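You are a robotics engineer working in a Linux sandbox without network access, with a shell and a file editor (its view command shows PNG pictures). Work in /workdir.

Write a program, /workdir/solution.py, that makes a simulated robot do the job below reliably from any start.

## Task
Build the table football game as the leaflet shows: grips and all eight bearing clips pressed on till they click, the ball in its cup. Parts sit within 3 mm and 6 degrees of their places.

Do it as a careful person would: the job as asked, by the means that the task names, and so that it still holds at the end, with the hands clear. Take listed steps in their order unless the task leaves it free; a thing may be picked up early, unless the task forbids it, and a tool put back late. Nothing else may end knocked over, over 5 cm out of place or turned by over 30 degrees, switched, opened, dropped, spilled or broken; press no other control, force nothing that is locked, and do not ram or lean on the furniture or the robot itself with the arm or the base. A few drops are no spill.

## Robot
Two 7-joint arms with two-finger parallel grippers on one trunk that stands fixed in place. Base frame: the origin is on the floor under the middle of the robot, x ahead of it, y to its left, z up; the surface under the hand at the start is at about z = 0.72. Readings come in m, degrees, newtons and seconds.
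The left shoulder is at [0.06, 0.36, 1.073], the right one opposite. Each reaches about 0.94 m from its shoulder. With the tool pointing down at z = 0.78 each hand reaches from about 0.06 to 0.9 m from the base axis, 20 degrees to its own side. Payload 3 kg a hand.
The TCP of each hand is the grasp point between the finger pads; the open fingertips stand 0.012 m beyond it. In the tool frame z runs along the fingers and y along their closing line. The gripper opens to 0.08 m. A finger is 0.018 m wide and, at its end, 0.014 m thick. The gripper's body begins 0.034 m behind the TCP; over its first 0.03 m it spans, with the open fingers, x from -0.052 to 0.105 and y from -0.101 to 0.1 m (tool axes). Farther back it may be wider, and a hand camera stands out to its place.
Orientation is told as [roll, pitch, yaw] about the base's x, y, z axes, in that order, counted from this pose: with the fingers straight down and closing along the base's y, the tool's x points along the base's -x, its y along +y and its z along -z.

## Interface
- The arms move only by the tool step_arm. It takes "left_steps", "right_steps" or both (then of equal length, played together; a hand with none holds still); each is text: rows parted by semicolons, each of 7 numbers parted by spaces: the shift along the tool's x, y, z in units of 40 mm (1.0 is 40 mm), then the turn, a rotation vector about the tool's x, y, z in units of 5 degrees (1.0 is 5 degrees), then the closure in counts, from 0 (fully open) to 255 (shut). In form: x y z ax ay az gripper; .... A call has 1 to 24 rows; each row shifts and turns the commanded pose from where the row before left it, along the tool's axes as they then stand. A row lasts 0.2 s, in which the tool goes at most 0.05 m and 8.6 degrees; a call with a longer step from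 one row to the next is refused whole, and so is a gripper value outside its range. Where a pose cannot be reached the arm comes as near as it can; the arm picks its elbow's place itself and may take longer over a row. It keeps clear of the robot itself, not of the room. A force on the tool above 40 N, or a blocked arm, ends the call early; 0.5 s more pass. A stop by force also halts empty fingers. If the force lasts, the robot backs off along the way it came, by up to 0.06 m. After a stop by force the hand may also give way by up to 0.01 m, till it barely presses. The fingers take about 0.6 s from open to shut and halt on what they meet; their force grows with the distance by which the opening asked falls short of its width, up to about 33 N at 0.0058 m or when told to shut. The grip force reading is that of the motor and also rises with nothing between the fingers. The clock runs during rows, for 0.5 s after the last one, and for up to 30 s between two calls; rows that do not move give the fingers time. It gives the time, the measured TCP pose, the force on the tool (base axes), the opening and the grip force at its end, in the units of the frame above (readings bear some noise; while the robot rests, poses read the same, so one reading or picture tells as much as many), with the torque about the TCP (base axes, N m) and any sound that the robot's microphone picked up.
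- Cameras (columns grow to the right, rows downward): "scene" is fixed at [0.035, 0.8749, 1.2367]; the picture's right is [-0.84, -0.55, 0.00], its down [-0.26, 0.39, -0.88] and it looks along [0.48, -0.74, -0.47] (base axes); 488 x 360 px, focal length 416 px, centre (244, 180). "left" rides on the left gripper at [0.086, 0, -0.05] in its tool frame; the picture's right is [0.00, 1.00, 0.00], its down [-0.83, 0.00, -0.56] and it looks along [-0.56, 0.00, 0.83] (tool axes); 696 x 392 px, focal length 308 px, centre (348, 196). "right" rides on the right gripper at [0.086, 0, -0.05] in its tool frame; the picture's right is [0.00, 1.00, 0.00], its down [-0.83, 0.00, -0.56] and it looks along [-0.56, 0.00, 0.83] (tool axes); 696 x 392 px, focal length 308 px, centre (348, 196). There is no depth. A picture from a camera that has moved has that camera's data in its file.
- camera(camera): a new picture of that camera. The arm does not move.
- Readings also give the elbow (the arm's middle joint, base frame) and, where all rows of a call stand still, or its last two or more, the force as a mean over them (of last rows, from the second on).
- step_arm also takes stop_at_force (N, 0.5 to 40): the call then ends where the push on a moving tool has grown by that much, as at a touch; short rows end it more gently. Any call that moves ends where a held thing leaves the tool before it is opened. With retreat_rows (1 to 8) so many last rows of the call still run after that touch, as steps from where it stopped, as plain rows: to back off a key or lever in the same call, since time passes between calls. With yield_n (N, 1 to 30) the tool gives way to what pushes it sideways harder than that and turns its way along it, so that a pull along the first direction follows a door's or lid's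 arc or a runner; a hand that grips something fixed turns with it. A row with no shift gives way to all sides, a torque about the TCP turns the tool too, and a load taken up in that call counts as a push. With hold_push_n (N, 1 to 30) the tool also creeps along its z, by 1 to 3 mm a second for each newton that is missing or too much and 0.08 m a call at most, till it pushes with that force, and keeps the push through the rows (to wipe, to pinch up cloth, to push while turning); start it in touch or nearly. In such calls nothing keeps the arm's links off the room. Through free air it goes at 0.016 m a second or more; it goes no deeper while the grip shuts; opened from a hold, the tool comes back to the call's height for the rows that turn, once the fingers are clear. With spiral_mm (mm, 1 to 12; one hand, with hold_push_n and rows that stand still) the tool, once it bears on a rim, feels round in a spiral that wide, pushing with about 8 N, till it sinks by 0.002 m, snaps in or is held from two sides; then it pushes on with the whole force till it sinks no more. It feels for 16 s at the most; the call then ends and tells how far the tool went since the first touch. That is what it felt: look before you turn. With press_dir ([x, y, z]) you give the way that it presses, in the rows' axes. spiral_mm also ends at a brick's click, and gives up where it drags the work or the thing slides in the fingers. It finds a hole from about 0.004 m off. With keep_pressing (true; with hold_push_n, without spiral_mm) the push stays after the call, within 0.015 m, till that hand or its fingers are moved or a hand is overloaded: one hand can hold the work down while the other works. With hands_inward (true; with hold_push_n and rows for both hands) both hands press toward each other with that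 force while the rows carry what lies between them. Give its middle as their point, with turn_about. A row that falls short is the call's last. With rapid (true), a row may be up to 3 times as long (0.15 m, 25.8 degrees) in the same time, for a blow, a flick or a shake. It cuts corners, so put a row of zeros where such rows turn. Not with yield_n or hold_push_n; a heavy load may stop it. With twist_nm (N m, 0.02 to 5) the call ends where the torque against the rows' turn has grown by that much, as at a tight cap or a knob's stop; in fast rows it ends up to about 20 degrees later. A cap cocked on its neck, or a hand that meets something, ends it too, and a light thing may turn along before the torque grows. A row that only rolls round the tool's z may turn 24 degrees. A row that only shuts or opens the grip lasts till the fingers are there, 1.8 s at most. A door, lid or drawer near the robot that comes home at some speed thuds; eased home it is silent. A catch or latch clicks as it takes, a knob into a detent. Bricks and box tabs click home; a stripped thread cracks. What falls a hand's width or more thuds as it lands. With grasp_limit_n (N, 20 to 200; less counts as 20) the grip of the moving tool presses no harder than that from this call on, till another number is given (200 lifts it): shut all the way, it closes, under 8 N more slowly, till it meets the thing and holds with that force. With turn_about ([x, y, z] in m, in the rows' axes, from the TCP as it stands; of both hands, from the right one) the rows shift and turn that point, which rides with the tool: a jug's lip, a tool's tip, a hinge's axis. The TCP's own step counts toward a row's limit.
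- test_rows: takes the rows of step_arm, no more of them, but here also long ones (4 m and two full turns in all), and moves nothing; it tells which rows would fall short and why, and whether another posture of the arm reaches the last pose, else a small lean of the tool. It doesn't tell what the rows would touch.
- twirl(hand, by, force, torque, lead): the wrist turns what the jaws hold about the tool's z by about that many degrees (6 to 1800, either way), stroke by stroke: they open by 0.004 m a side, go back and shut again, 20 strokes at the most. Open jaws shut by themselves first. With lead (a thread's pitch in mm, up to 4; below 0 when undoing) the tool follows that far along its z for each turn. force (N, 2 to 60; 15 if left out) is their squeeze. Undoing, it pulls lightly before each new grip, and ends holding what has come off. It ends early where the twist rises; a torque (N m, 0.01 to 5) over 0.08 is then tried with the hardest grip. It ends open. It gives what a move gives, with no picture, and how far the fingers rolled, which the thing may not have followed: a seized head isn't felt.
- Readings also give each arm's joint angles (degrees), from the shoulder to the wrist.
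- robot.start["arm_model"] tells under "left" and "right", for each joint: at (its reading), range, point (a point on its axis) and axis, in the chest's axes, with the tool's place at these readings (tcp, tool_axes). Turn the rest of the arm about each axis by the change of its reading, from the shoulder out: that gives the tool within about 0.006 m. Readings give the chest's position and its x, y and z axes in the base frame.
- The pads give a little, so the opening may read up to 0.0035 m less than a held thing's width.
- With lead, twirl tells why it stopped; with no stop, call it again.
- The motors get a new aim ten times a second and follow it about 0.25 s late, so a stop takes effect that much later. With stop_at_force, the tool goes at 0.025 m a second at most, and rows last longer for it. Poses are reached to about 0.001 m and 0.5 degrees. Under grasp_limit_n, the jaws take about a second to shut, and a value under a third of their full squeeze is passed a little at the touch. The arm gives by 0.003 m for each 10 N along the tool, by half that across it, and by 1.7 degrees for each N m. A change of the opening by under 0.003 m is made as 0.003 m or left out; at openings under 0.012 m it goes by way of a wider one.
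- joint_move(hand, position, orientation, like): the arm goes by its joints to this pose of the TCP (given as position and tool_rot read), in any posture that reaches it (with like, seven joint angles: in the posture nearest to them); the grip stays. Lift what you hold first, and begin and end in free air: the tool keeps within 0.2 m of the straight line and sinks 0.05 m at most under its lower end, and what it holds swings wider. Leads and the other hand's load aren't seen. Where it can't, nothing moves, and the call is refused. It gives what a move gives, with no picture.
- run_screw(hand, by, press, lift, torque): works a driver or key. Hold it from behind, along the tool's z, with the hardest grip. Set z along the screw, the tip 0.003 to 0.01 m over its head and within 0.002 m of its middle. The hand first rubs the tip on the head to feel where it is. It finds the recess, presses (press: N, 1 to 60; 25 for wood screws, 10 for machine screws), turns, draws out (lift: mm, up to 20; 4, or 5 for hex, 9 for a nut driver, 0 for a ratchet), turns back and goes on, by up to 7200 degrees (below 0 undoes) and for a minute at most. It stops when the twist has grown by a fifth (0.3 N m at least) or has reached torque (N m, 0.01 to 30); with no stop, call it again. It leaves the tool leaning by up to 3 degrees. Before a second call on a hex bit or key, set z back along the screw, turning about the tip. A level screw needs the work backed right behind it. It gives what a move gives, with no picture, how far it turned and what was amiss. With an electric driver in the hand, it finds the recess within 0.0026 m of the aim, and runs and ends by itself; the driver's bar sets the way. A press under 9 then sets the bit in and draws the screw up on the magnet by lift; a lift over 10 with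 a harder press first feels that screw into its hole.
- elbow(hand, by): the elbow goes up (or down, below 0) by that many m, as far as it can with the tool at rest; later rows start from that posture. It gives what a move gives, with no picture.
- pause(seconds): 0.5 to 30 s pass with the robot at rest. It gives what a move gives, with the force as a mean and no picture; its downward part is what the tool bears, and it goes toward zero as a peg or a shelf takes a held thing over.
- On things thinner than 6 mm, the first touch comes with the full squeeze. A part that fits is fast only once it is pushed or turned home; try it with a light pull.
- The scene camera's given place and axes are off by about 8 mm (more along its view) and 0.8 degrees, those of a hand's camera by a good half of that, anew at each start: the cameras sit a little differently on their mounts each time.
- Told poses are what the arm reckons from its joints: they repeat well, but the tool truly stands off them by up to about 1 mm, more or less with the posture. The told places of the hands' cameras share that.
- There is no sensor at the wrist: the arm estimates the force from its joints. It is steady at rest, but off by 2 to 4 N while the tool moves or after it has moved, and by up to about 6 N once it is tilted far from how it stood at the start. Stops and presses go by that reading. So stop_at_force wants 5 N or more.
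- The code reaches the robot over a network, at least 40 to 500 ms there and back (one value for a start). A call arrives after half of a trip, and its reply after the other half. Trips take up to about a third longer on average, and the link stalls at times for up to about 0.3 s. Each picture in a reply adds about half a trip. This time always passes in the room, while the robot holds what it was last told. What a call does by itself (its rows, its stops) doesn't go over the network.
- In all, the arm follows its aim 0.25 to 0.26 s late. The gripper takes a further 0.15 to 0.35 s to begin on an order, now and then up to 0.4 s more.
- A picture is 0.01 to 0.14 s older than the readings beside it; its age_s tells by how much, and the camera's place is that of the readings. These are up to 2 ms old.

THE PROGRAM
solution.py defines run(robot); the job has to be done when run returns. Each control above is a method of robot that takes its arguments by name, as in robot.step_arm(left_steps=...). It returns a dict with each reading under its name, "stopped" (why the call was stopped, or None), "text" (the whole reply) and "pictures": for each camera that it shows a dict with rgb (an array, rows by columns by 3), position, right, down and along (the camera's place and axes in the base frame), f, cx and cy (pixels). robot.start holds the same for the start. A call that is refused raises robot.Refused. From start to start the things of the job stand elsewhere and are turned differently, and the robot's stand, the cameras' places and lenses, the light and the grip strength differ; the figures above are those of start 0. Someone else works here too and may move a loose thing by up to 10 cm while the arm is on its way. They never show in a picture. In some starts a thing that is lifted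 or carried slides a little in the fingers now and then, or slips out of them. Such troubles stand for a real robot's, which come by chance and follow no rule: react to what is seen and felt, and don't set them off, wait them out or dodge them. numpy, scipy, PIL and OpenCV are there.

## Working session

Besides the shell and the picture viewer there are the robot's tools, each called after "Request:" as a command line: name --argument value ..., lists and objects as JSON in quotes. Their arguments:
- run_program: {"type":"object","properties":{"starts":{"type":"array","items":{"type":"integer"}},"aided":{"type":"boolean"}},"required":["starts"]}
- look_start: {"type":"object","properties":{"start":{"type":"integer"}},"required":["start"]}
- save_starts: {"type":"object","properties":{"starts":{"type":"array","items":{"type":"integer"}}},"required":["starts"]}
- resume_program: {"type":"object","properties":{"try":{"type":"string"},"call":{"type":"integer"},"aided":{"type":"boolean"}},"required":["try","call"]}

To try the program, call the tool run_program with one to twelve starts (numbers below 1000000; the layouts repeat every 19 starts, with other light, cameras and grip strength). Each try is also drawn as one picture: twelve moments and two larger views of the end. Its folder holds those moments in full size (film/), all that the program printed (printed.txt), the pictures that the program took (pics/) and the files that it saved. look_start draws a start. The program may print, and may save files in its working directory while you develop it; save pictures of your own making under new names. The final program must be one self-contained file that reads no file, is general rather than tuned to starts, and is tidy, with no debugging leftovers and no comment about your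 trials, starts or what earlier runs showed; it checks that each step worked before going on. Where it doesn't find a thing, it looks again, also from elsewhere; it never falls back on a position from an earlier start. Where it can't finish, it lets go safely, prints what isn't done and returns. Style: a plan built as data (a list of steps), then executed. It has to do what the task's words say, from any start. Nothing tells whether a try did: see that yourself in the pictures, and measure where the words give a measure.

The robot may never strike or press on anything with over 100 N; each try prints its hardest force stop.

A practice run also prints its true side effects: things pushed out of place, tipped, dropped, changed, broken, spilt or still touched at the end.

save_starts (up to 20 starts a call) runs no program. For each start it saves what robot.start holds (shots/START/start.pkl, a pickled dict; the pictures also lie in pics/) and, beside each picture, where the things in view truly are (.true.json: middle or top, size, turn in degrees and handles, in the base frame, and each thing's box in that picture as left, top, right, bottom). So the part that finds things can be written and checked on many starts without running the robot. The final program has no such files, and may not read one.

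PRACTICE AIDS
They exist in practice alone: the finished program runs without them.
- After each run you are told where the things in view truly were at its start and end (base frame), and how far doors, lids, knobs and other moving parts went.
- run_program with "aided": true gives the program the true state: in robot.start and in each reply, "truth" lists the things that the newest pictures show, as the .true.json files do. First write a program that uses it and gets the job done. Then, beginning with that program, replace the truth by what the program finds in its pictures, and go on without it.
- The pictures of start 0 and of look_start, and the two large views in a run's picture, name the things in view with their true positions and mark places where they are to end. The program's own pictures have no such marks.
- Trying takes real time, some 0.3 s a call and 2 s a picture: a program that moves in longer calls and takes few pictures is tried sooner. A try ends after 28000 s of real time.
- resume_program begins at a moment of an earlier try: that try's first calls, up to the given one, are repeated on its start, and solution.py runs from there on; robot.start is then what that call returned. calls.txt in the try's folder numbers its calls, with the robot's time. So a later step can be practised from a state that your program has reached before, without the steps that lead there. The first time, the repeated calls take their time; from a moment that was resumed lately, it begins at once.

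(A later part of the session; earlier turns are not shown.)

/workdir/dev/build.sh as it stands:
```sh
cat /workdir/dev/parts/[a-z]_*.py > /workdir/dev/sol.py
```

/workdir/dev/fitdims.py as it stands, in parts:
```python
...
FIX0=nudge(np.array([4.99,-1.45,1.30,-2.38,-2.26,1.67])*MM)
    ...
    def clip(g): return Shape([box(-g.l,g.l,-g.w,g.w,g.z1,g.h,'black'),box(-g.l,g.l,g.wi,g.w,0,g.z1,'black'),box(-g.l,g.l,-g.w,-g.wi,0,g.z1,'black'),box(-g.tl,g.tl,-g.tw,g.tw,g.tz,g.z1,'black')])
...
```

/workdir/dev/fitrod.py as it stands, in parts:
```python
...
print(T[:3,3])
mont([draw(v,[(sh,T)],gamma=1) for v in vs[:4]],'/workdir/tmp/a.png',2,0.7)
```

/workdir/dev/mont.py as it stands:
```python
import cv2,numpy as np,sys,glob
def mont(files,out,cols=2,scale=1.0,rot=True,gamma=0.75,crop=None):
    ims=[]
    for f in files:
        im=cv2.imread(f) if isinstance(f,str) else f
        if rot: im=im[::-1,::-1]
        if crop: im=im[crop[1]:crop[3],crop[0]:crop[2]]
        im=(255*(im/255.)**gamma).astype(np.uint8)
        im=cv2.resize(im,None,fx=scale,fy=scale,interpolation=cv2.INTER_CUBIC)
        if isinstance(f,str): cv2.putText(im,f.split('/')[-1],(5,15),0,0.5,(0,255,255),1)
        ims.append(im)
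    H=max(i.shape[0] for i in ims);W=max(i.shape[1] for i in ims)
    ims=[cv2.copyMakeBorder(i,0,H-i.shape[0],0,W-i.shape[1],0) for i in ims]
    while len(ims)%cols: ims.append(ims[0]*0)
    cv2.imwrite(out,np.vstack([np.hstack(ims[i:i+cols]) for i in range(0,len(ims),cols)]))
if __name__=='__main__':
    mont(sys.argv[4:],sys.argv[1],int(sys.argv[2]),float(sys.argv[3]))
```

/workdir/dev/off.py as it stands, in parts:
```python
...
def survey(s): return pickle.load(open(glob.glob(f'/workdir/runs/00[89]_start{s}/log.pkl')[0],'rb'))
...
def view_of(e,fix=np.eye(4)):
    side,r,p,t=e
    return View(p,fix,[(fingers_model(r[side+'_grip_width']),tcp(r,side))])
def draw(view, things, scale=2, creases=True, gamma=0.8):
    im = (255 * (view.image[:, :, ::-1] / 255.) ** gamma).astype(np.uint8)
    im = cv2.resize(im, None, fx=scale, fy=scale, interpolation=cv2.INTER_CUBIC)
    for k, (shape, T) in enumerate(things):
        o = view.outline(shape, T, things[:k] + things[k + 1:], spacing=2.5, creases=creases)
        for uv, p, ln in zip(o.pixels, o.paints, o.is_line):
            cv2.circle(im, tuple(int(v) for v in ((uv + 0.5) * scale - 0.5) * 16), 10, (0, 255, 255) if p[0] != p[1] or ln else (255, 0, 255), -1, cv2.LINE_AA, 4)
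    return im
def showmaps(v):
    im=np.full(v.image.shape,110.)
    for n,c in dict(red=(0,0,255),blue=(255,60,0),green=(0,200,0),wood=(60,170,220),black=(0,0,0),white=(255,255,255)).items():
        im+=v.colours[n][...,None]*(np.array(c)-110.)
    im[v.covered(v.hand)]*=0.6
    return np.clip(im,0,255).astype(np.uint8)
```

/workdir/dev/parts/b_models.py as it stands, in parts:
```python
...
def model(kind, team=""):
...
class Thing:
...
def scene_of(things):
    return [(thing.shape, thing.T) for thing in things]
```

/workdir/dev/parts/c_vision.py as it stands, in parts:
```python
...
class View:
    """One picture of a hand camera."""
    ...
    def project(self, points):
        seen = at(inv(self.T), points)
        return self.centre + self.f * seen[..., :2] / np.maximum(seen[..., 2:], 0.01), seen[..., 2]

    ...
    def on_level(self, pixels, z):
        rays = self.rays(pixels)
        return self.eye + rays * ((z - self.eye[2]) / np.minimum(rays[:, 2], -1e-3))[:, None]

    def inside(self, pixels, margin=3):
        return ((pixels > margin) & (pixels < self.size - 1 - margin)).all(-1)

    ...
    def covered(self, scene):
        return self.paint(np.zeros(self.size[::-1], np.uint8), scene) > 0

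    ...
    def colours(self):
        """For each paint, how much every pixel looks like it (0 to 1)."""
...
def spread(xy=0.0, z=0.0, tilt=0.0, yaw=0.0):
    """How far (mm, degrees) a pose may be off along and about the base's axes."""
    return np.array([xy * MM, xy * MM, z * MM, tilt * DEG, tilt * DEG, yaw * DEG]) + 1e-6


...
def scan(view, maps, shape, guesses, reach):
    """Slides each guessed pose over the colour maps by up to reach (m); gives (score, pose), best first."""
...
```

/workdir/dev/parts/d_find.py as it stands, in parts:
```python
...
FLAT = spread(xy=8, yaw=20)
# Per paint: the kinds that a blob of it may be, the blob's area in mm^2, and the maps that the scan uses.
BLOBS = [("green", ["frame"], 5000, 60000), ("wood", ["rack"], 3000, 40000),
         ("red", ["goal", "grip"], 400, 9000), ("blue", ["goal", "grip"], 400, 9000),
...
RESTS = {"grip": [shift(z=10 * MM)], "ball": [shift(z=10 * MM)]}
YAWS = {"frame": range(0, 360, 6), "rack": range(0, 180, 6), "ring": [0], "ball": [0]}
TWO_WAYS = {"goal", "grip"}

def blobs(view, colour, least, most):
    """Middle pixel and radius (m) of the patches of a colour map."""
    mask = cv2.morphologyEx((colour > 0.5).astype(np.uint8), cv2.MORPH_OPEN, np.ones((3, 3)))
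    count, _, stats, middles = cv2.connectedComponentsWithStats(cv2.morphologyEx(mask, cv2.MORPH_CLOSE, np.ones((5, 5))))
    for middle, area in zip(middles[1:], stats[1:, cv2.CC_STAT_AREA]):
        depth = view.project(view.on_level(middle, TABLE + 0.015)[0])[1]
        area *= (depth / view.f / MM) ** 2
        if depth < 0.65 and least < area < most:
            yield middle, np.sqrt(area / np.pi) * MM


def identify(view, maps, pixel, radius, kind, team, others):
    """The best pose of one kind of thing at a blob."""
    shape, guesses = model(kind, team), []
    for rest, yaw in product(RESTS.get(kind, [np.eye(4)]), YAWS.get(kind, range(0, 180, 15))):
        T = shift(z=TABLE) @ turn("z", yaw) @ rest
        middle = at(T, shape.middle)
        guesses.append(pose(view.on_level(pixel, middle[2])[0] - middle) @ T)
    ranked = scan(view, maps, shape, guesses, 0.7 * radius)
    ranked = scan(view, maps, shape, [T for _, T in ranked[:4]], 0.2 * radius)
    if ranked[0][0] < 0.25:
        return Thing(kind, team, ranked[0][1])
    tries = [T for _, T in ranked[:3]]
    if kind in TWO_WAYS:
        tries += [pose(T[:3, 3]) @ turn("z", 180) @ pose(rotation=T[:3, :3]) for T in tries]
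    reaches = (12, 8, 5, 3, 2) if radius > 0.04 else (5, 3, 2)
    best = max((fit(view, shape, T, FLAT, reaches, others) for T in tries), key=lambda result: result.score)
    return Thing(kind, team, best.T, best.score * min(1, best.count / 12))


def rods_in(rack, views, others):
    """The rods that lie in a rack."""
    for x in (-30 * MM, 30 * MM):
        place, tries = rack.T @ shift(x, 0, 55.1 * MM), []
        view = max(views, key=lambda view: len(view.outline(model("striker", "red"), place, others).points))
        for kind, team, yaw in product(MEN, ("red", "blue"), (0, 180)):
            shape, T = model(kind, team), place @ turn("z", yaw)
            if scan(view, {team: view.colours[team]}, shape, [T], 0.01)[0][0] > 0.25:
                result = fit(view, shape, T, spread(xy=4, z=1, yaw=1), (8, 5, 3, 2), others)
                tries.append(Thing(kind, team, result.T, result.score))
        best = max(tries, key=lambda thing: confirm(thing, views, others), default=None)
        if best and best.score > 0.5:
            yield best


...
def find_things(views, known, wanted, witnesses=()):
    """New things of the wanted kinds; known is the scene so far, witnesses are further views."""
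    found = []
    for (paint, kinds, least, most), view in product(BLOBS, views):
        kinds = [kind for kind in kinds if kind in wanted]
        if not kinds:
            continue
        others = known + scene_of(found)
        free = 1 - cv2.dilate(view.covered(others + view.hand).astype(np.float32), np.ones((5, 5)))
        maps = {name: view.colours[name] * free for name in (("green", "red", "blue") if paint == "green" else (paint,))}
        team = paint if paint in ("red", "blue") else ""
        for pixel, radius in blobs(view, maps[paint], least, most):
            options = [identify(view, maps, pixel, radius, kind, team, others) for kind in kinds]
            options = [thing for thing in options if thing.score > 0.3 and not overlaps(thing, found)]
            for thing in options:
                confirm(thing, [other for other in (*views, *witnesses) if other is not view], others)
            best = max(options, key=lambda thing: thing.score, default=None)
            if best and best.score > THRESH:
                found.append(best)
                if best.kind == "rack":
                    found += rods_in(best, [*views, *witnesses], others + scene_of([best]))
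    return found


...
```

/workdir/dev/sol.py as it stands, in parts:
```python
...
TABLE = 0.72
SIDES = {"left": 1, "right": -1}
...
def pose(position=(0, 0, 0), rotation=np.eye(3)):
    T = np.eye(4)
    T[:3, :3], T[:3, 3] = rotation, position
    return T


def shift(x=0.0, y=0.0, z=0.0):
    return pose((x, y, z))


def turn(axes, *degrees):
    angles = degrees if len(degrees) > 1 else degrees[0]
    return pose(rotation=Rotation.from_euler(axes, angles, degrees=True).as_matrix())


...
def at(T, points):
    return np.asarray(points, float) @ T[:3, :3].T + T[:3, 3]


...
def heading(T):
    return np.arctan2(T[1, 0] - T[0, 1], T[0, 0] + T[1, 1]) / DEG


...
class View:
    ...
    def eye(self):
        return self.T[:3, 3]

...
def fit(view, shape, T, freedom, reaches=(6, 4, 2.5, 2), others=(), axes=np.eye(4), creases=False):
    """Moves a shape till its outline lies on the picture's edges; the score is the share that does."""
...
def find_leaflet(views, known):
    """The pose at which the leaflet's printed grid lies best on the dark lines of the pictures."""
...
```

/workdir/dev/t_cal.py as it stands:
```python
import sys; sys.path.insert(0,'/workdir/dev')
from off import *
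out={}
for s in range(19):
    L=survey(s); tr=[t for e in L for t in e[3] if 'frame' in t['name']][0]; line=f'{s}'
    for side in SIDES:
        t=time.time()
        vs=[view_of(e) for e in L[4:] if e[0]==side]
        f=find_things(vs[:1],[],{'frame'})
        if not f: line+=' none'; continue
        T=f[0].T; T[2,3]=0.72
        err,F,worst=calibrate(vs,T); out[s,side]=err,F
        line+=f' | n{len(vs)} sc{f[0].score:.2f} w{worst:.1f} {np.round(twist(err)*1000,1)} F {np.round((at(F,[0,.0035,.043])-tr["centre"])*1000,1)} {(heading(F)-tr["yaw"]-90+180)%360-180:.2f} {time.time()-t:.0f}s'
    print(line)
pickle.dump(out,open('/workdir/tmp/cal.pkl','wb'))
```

```bash
cd /workdir; python - <<'E'
p='dev/parts/d_find.py'; s=open(p).read()
old=s[s.index("def identify"):s.index("def rods_in")]
new='''def best_guesses(view, maps, pixel, radius, kind, team):
    """The three poses of one kind of thing that cover a blob best, if any does."""
    shape, guesses = model(kind, team), []
    for rest, yaw in product(RESTS.get(kind, [np.eye(4)]), YAWS.get(kind, range(0, 180, 15))):
        T = shift(z=TABLE) @ turn("z", yaw) @ rest
        middle = at(T, shape.middle)
        guesses.append(pose(view.on_level(pixel, middle[2])[0] - middle) @ T)
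    ranked = scan(view, maps, shape, guesses, 0.8 * radius)
    ranked = scan(view, maps, shape, [T for _, T in ranked[:4]], 0.2 * radius)
    return [T for score, T in ranked[:3] if score > 0.25]


def find_frame(view, fitted=()):
    """The frame's pose in a picture, or None; fitted holds what is built in, in the frame's axes."""
    free = ~view.covered(view.hand)
    maps = {name: view.colours[name] * free for name in ("green", "red", "blue")}
    results = [fit(view, model("frame"), T, spread(10, 6, 0.6, 8), (16, 12, 8, 5, 3, 2),
                   [(thing.shape, T @ thing.T) for thing in fitted])
               for pixel, radius in blobs(view, maps["green"], 3000, 60000, 15)
               for T in best_guesses(view, maps, pixel, 0.11, "frame", "")[:2]]
    best = max(results, key=lambda result: result.score, default=None)
    if best and best.score > 0.45 and best.count > 200:
        return shift(*best.T[:2, 3], TABLE) @ turn("z", heading(best.T))
    return None


def identify(view, maps, pixel, radius, kind, team, others):
    """The best pose of one kind of thing at a blob."""
    tries = best_guesses(view, maps, pixel, radius, kind, team)
    if kind in TWO_WAYS:
        tries += [pose(T[:3, 3]) @ turn("z", 180) @ pose(rotation=T[:3, :3]) for T in tries]
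    reaches = (12, 8, 5, 3, 2) if radius > 0.04 else (5, 3, 2)
    results = [fit(view, model(kind, team), T, FLAT, reaches, others) for T in tries]
    return max((Thing(kind, team, result.T, result.score * min(1, result.count / 12)) for result in results),
               key=lambda thing: thing.score, default=Thing(kind, team, np.eye(4)))


'''
s=s.replace(old,new)
s=s.replace('def blobs(view, colour, least, most):','def blobs(view, colour, least, most, bridge=5):').replace('cv2.MORPH_CLOSE, np.ones((5, 5))','cv2.MORPH_CLOSE, np.ones((bridge, bridge))')
s=s.replace('("green", ["frame"], 5000, 60000), ','')
s=s.replace('''{name: view.colours[name] * free for name in (("green", "red", "blue") if paint == "green" else (paint,))}''','{paint: view.colours[paint] * free}')
open(p,'w').write(s)
p='dev/t_cal.py'; s=open(p).read()
s=s.replace("f=find_things(vs[:1],[],{'frame'})","T=find_frame(vs[0])").replace("if not f:","if T is None:").replace("        T=f[0].T; T[2,3]=0.72\n","").replace(" sc{f[0].score:.2f}","")
s=s.replace("    print(line)","""    d=pickle.load(open(f'/workdir/shots/{s}/start.pkl','rb'))
    for side in SIDES:
        T=find_frame(view_of((side,d,d['pictures'][side],None)))
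        line+=' -' if T is None else ' %.0f'%(1000*np.linalg.norm(T[:2,3]-F[:2,3]))
    print(line)""")
open(p,'w').write(s)
E
sh dev/build.sh; python dev/t_cal.py | cut -c1-220 | sed 's/\[[^]]*\] F/F/g'
```

```text
0 | n4 w2.3 F [ 0.6 -0.2 -0. ] 0.05 2s | n4 w2.2 F [-0.6 -0.1  0.2] -0.03 2s 5 3
1 | n3 w1.5 F [-0.9  0.4 -0.1] 0.42 1s | n4 w1.7 F [-0.1  0.8  0.4] 0.05 2s 9 6
2 | n4 w1.5 F [-0.6  0.5 -0. ] 0.28 2s | n4 w1.8 F [0.2 0.7 0.1] 0.45 2s 1 10
3 | n3 w1.3 F [ 1.1 -0.7 -0. ] -0.56 1s | n4 w2.0 F [ 0.1 -0.1  0.2] 0.03 2s 3 2
4 | n4 w2.0 F [ 1.6 -0.2 -0.1] 0.37 1s | n4 w2.3 F [ 0.1 -0.   0.1] 0.65 1s 7 6
5 | n4 w2.3 F [ 0.8 -1.4  0.2] -0.64 2s | n4 w1.9 F [-0.6  0.1 -0.1] -0.58 1s 5 6
6 | n4 w2.7 F [-0.4  0.   0.2] -0.50 1s | n3 w0.6 F [0.4 0.5 0. ] -0.73 1s 8 2
7 | n3 w1.7 F [-1.  -0.2 -0. ] -0.28 1s | n3 w0.6 F [-0.3  0.2 -0. ] 0.04 1s 6 3
8 | n3 w1.2 F [0.7 0.5 0. ] 0.27 1s | n3 w0.8 F [-0.1  0.2 -0. ] -0.16 1s 7 2
9 | n3 w0.8 F [-1.3 -0.9  0. ] -0.61 1s | n3 w0.9 F [-0.6  0.5 -0. ] -0.17 1s 6 9
10 | n4 w1.9 F [-1.1 -0.9 -0. ] -0.54 1s | n4 w1.4 F [-0.9 -0.5  0.1] -0.59 1s 4 6
11 | n3 w0.8 F [ 0.2  1.3 -0.1] 0.23 1s | n4 w1.5 F [0.9 0.9 0.5] 0.57 1s 3 8
12 | n4 w1.1 F [-0.8 -1.1  0.1] -0.08 1s | n4 w1.7 F [-0.7 -0.3  0.3] -0.06 1s - 5
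13 | n3 w2.9 F [ 1.8 -0.6  0.1] 0.04 1s | n3 w1.4 F [-0.2  0.4  0. ] -0.49 1s 7 1
14 | n3 w3.2 F [-0.2 -1.2 -0. ] -0.01 1s | n4 w1.8 F [0.5 0.5 0.1] 0.49 2s 2 7
15 | n4 w1.2 F [ 0.3 -0.3  0. ] -0.06 2s | n4 w2.9 F [ 0.8 -0.5 -0. ] 0.34 2s 6 4
16 | n4 w2.0 F [-0.6  1.7 -0. ] 0.54 2s | n4 w1.5 F [0.3 0.6 0.1] 0.18 2s 6 10
17 | n4 w1.7 F [-0.  -0.5  0.3] 0.70 2s | n4 w5.6 F [ 0.6 -1.2 -0.2] 1.16 2s 3 0
18 | n3 w1.0 F [-1.2 -0.5  0. ] 0.53 1s | n3 w0.7 F [-0.1  0.3  0. ] 0.32 1s 9 9
```

```bash
cd /workdir; cat > dev/t_find.py <<'E'
import sys; sys.path.insert(0,'/workdir/dev')
from off import *
from multiprocessing import Pool
cv2.setNumThreads(1)
CAL=pickle.load(open('/workdir/tmp/cal.pkl','rb'))
KEY={'table football frame':'frame','keeper rod':'keeper','striker rod':'striker','red goal':'goal','blue goal':'goal','game ball':'ball','rod grip':'grip','bearing clip':'clip'}
def one(s):
    L=survey(s); vs=[view_of(e,CAL[s,e[0]][0]) for e in L]; t0=time.time()
    d=pickle.load(open(f'/workdir/shots/{s}/start.pkl','rb'))
    v0=[view_of((side,d,d['pictures'][side],None),CAL[s,side][0]) for side in SIDES]
    known=[Thing('frame','',CAL[s,'left'][1])]
    known+=find_things(vs[:4],scene_of(known),{'rack'},vs[4:]+v0)
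    lf=find_leaflet(vs+v0,scene_of(known)); known.append(lf)
    known+=find_things(vs[:4],scene_of(known),{'goal','grip','clip','ring','ball'},vs[4:]+v0)
    truth={(t['name'],tuple(t['centre'])):t for e in L for t in e[3]}
    rack=[k for k in known if k.kind=='rack']
    line=f'{s} {time.time()-t0:.0f}s leaf dx{lf.T[0,3]-rack[0].T[0,3]:.3f} y{lf.T[1,3]:.2f} {heading(lf.T):.0f} s{lf.score:.0f}|'
    used=set(); lows=[]
    for t in truth.values():
        if t['name'] not in KEY or 'frame' in t['name']: continue
        c=[k for k in known if k.kind==KEY[t['name']] and np.linalg.norm(k.middle-t['centre'])<0.006]
        if not c: line+=f" MISS {t['name']}{t['centre'][:2]}"; continue
        k=c[0]; used.add(k); e=1000*np.linalg.norm(k.middle-t['centre'])
        a=(heading(k.T)-t['yaw']+90+180)%360-180
        if k.kind=='clip' and abs((a+90)%180-90)>6: line+=f' clipyaw{a:.0f}'
        if k.kind=='goal' and abs(a)>6: line+=f' goalyaw{a:.0f}'
        if k.kind=='grip' and k.T[1,1]*k.T[1,3]<0: line+=' gripdir'
        if k.score<0.68 or e>2.5: line+=f' {k.kind}:{k.score:.2f}/{e:.1f}'
    line+=' | extra '+' '.join(f'{k.kind}:{k.score:.2f}'+(f'@{k.T[0,3]:.2f},{k.T[1,3]:.2f}' if k.score>0.55 and k.score<0.7 else '') for k in known if k not in used and k.kind not in('frame','leaflet'))
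    pickle.dump([(k.kind,k.team,k.T,k.score) for k in known],open(f'/workdir/tmp/world{s}.pkl','wb'))
    return line
if __name__=='__main__':
    with Pool(2) as p:
        for l in p.imap(one,[int(a) for a in sys.argv[1:]] or range(19)): print(l)
E
OMP_NUM_THREADS=1 python dev/t_find.py
```

```text
0 13s leaf dx0.136 y0.08 0 s129| goal:0.63/1.3 ball:0.66/0.8 MISS bearing clip[0.488, -0.389] | extra rack:0.68@0.57,-0.32 rack:0.62@0.57,0.35 clip:0.92 clip:0.89 ring:0.90 clip:0.90 clip:0.65@0.73,0.84 ball:0.50 ball:0.48 ball:0.47
1 12s leaf dx0.141 y0.01 -6 s98| goal:0.54/0.4 goalyaw179 goal:0.67/2.0 MISS bearing clip[0.449, -0.397] MISS bearing clip[0.412, -0.278] grip:0.86/3.1 grip:0.88/3.6 ball:0.86/2.7 | extra rack:0.66@0.67,-0.42 rack:0.67@0.67,0.24 ring:0.51 clip:0.84 ring:0.84 clip:0.85 clip:0.87 clip:0.57@0.67,0.83 ring:0.59@0.73,0.63 clip:0.54
2 17s leaf dx0.135 y0.02 -2 s105| MISS keeper rod[0.64, -0.388] goalyaw-178 goal:0.49/3.1 MISS keeper rod[0.7, 0.308] goal:0.63/1.7 | extra rack:0.66@0.67,-0.37 keeper:0.78 rack:0.62@0.67,0.30 keeper:0.74 grip:0.53 clip:0.91 clip:0.48 ring:0.89 clip:0.85 clip:0.86 ring:0.54 clip:0.89
3 12s leaf dx0.131 y-0.08 1 s101| goalyaw178 goal:0.64/2.1 goal:0.57/3.2 ball:0.71/3.4 MISS bearing clip[0.506, -0.308] MISS bearing clip[0.386, -0.351] grip:0.59/1.0 | extra rack:0.70 rack:0.68@0.67,0.24 clip:0.46 ring:0.70@0.46,0.33 clip:0.59@0.48,0.25 clip:0.58@0.50,0.31 clip:0.49 clip:0.81 ball:0.49
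4 13s leaf dx0.133 y-0.02 -2 s95| goal:0.64/0.8 goal:0.57/1.9 ball:0.54/1.0 MISS bearing clip[0.399, -0.467] MISS bearing clip[0.395, -0.345] | extra rack:0.70 rack:0.61@0.62,0.35 grip:0.60@0.46,0.72 grip:0.47 clip:0.88 ring:0.85 clip:0.90 clip:0.86 clip:0.84 ring:0.51
5 15s leaf dx0.138 y-0.11 4 s90| MISS keeper rod[0.59, -0.388] MISS striker rod[0.65, -0.388] goal:0.57/1.1 striker:0.67/1.6 goal:0.58/0.3 MISS bearing clip[0.495, -0.338] | extra rack:0.65@0.62,-0.38 striker:0.77 keeper:0.77 rack:0.58@0.62,0.29 grip:0.47 grip:0.57@0.69,-0.83 goal:0.58@0.47,0.64 grip:0.48 ring:0.58@0.41,0.38 clip:0.88 clip:0.89 clip:0.83 ring:0.55
6 16s leaf dx0.131 y0.10 3 s99| goalyaw180 goal:0.63/2.2 MISS rod grip[0.639, -0.118] MISS bearing clip[0.493, -0.068] | extra rack:0.48 rack:0.62@0.72,0.40 grip:0.47 goal:0.56@0.77,-0.82 clip:0.54 clip:0.85 ring:0.86 clip:0.81 clip:0.89 clip:0.47 clip:0.50 clip:0.83
7 15s leaf dx0.114 y0.10 -6 s103| keeper:0.73/2.5 goal:0.65/1.8 goalyaw179 MISS bearing clip[0.583, -0.074] | extra rack:0.60@0.72,-0.27 rack:0.60@0.72,0.40 grip:0.55 clip:0.55@0.91,-0.85 ring:0.55 clip:0.90 ring:0.86 clip:0.82 clip:0.86 clip:0.57@0.88,0.89 clip:0.94 ball:0.52 ball:0.58@1.09,-0.91
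8 14s leaf dx0.162 y-0.04 -1 s91| goal:0.62/1.0 goal:0.59/2.2 MISS bearing clip[0.577, -0.126] gripdir | extra rack:0.65@0.72,-0.32 rack:0.58@0.72,0.35 grip:0.54 grip:0.54 clip:0.48 ring:0.87 clip:0.81 clip:0.81 clip:0.82
9 15s leaf dx0.127 y0.02 -6 s79| goal:0.51/0.5 goalyaw-177 goal:0.62/4.7 gripdir MISS bearing clip[0.491, -0.257] | extra rack:0.57@0.77,-0.27 rack:0.52 grip:0.56@0.84,-0.82 clip:0.51 clip:0.54 ring:0.84 clip:0.90 clip:0.85 clip:0.86 clip:0.48 ball:0.60@0.95,-0.87 ball:0.59@0.99,-0.93
10 13s leaf dx0.144 y-0.06 0 s129| goal:0.52/1.5 MISS blue goal[0.738, 0.201] MISS bearing clip[0.466, -0.204] MISS bearing clip[0.33, -0.208] clip:0.60/0.9 | extra rack:0.69@0.62,-0.38 rack:0.71 grip:0.52 goal:0.56@0.47,0.64 clip:0.88 ring:0.75 clip:0.66@0.43,0.45 ring:0.49
11 13s leaf dx0.105 y0.06 1 s113| goalyaw-180 goal:0.55/1.3 goalyaw-177 goal:0.53/3.0 MISS bearing clip[0.468, -0.325] gripdir | extra rack:0.70@0.72,-0.37 rack:0.65@0.72,0.30 grip:0.60@0.79,-0.83 clip:0.84 clip:0.55@0.45,0.83 clip:0.68@0.48,0.43 clip:0.90 ring:0.82 ball:0.61@1.04,0.96
12 14s leaf dx0.137 y-0.01 2 s85| goal:0.63/1.0 MISS bearing clip[0.43, -0.122] MISS bearing clip[0.355, -0.358] | extra rack:0.65@0.57,-0.32 rack:0.65@0.57,0.34 clip:0.48 clip:0.86 ring:0.81 clip:0.91 ring:0.51
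13 14s leaf dx0.137 y0.04 2 s68| MISS keeper rod[0.75, 0.358] goal:0.64/0.6 MISS bearing clip[0.568, -0.148] MISS bearing clip[0.426, -0.252] MISS bearing clip[0.457, -0.15] grip:0.80/2.5 | extra rack:0.67@0.72,-0.32 rack:0.63@0.72,0.34 keeper:0.77 grip:0.53 ring:0.57@0.50,0.43 clip:0.85 clip:0.81 clip:0.85
14 13s leaf dx0.129 y-0.10 -2 s111| MISS keeper rod[0.69, -0.438] goal:0.60/2.3 MISS keeper rod[0.75, 0.258] goalyaw180 goal:0.56/5.4 clip:0.85/2.9 MISS bearing clip[0.484, -0.277] | extra rack:0.69@0.72,-0.42 keeper:0.84 rack:0.60@0.72,0.24 keeper:0.77 clip:0.71 clip:0.83 ring:0.85 clip:0.83 ball:0.52
15 11s leaf dx0.131 y-0.19 -1 s87| striker:0.80/2.7 goalyaw-180 goal:0.66/0.2 goal:0.63/1.6 gripdir grip:0.90/4.7 clip:0.92/2.9 clip:0.86/2.5 clip:0.88/3.5 | extra rack:0.68@0.57,-0.43 rack:0.68@0.57,0.25 clip:0.85 clip:0.88 ring:0.87 clip:0.55 clip:0.50 clip:0.47 ball:0.57@0.87,0.91 ball:0.50
16 11s leaf dx0.161 y0.03 -3 s107| goalyaw179 MISS blue goal[0.387, 0.201] ball:0.67/1.5 gripdir clip:0.89/2.5 | extra rack:0.73 rack:0.56@0.62,0.29 goal:0.56@0.68,-0.83 clip:0.91 ring:0.88 clip:0.86 ring:0.56@0.67,0.69
17 13s leaf dx0.141 y0.04 2 s84| goal:0.49/2.6 MISS striker rod[0.64, 0.358] MISS blue goal[0.796, 0.247] grip:0.64/3.0 grip:0.74/4.0 MISS bearing clip[0.419, -0.418] MISS bearing clip[0.455, -0.279] ball:0.57/2.7 | extra rack:0.52 rack:0.67@0.67,0.34 striker:0.78 grip:0.47 ring:0.59@0.53,-0.85 ring:0.52 clip:0.86 ring:0.82 clip:0.92 clip:0.86 clip:0.56@0.72,0.84
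18 13s leaf dx0.142 y-0.04 0 s92| MISS bearing clip[0.644, -0.123] MISS bearing clip[0.479, -0.189] | extra rack:0.71 rack:0.60@0.72,0.39 grip:0.49 grip:0.56@0.57,0.78 grip:0.51 goal:0.62@0.78,-0.82 clip:0.48 clip:0.56@0.91,-0.85 clip:0.82 ring:0.88 clip:0.89 clip:0.86 clip:0.88 ring:0.48 ball:0.51 ball:0.55@0.89,-0.87
```

```bash
cd /workdir; cat > tmp/a.py <<'E'
import sys; sys.path.insert(0,'/workdir/dev')
from off import *
CAL=pickle.load(open('/workdir/tmp/cal.pkl','rb'))
ims=[]
for s,xy in ((0,(0.488,-0.389)),(1,(0.412,-0.278)),(3,(0.506,-0.308)),(4,(0.399,-0.467)),(13,(0.457,-0.15)),(17,(0.455,-0.279)),(8,(0.577,-0.126))):
    L=survey(s); vs=[view_of(e,CAL[s,e[0]][0]) for e in L]
    t=[t for e in L for t in e[3] if tuple(t['centre'][:2])==xy][0]
    T=shift(*xy,0.72)@turn('z',t['yaw']+90); row=[]
    for i,v in enumerate(vs):
        p=v.project(T[:3,3]+[0,0,.009])[0]
        if not v.inside(p,26): continue
        r=fit(v,model('clip'),T,spread(1.5,yaw=3),(3,2))
        x,y=p.astype(int); c=v.image[y-25:y+25,x-25:x+25,::-1].astype(np.uint8)
        c=cv2.resize(np.clip(c*1.6,0,255).astype(np.uint8),None,fx=4,fy=4,interpolation=cv2.INTER_CUBIC); cv2.putText(c,f'{i} {r.score:.2f}',(3,15),0,0.5,(0,255,255),1); row.append(c)
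        if len(row)==1: row.append(cv2.resize(showmaps(v)[y-25:y+25,x-25:x+25],None,fx=4,fy=4))
    ims+=(row+[row[0]*0]*9)[:9]
mont(ims,'tmp/a.png',9,1,gamma=1,rot=False)
E
python tmp/a.py
```

```text
(no output)
```

View /workdir/tmp/a.png

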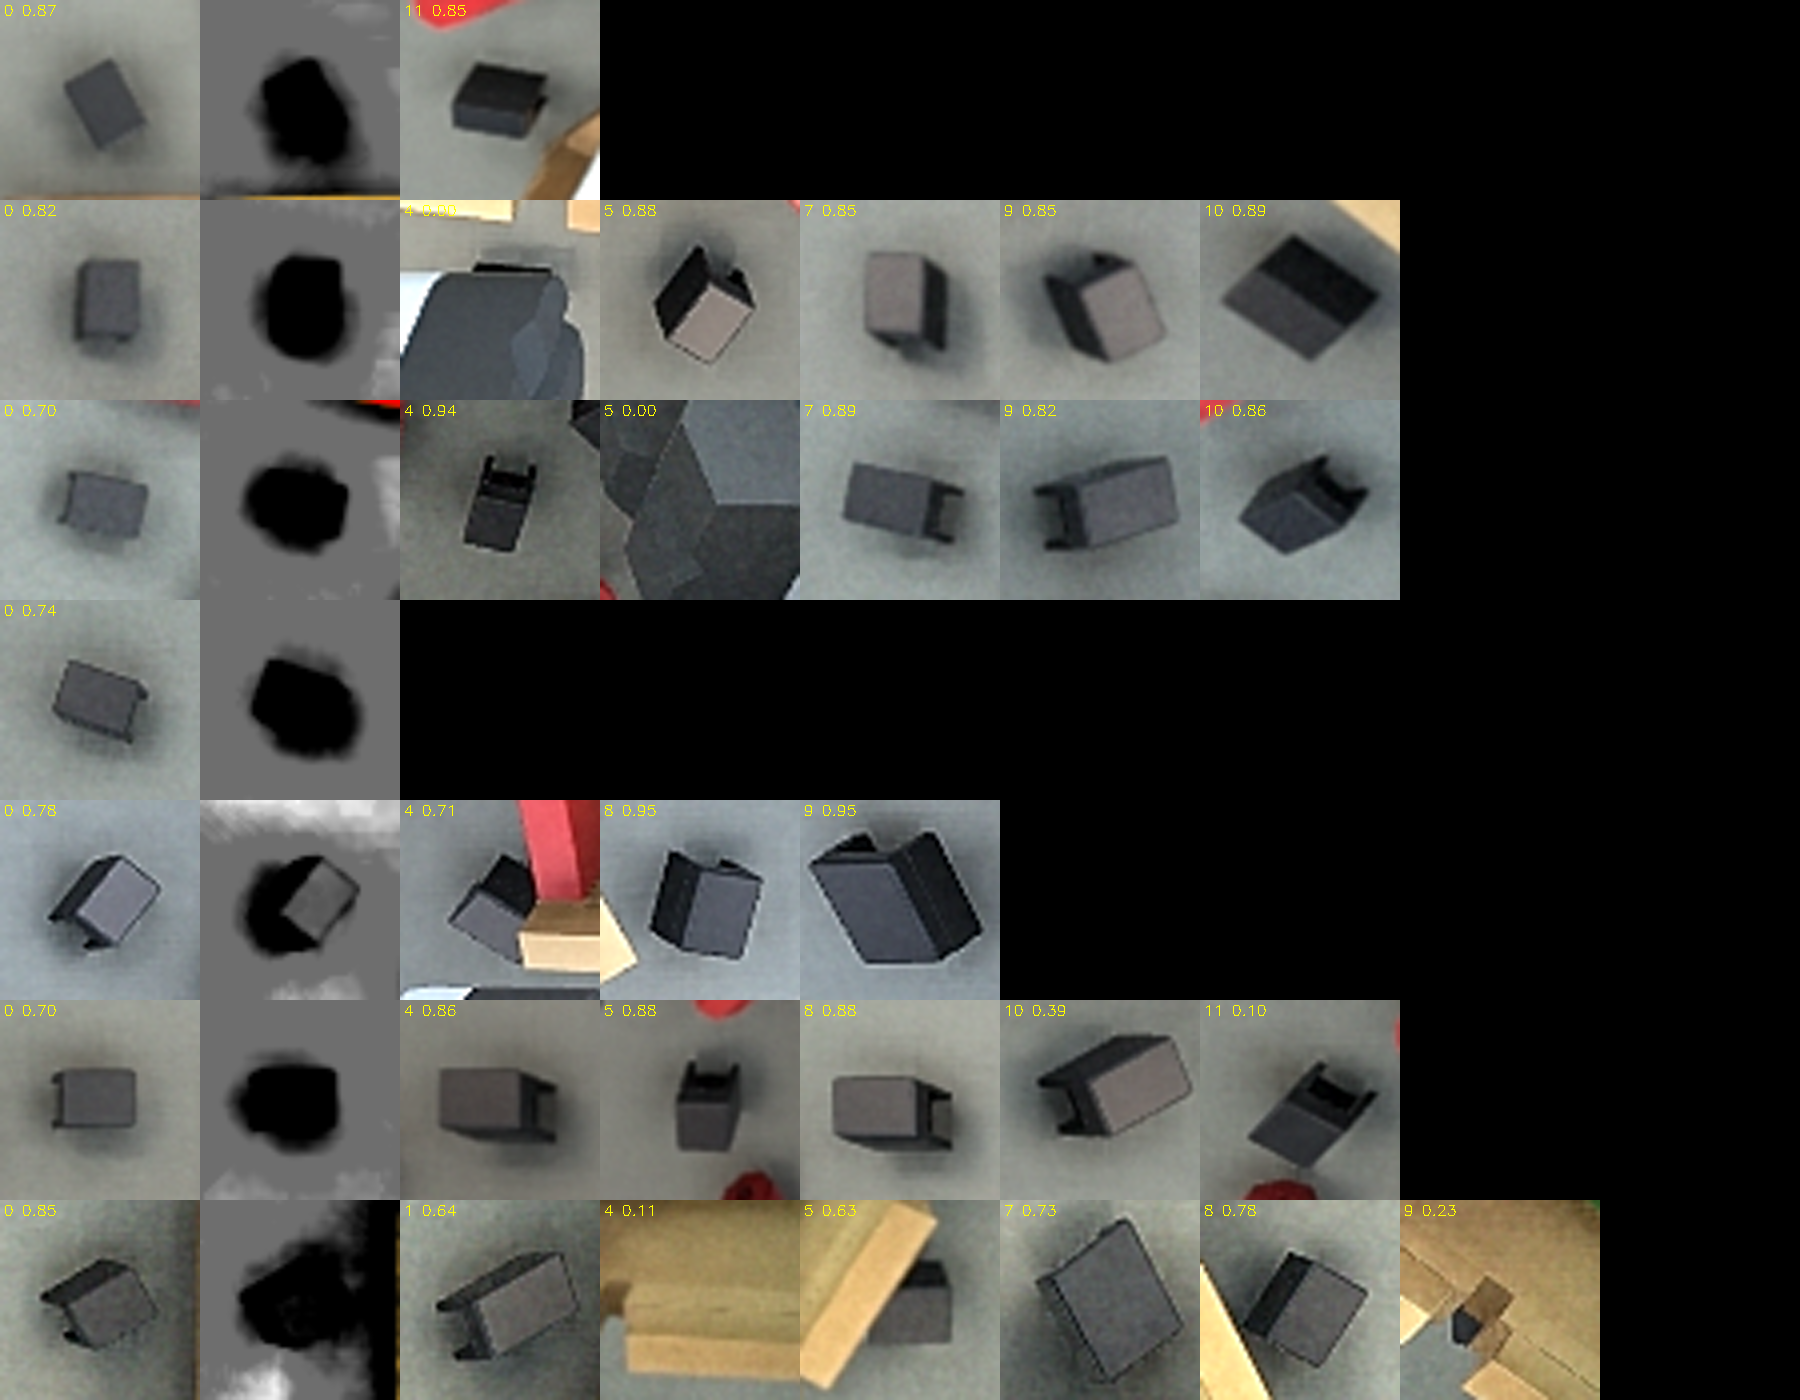

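```bash
cd /workdir; cat > tmp/a.py <<'E'
import sys; sys.path.insert(0,'/workdir/dev')
from off import *
from fitdims import FIX0
L=pickle.load(open('runs/006_start0/log.pkl','rb')); ims=[]
T=shift(0.391,0.344,0.72)@turn('z',61)
for i in (7,8,9,4,12):
    v=View(L[i][2],FIX0,[]); r=fit(v,model('goal','blue'),T,spread(2,0.5,0,3))
    r2=fit(v,model('goal','blue'),T@turn('z',180),spread(2,0.5,0,3)); print(r.score,r2.score,r.T[:3,3],heading(r.T))
    x,y=np.clip(v.project(T[:3,3]+[0,0,.024])[0].astype(int),96,[600,296])
    ims.append((draw(v,[],scale=2)[2*y-192:2*y+192,2*x-192:2*x+192],draw(v,[(model('goal','blue'),r.T)],scale=2,creases=False)[2*y-192:2*y+192,2*x-192:2*x+192]))
mont([a for a,b in ims]+[b for a,b in ims],'tmp/a.png',5,1,gamma=1)
E
python tmp/a.py
```

```text
0.7068317709135102 0.6487902395319602 [0.391 0.343 0.719] 60.910378020036156
0.5551078776971851 0.4650303276931619 [0.394 0.343 0.719] 61.55324081404679
0.6674536937830847 0.5758738497633962 [0.391 0.345 0.72 ] 60.730144785875694
0.6056830653554963 0.730215603734938 [0.391 0.345 0.72 ] 59.18965124536999
0.6423700329491885 0.5911999103647995 [0.391 0.345 0.72 ] 62.19427727851305
```

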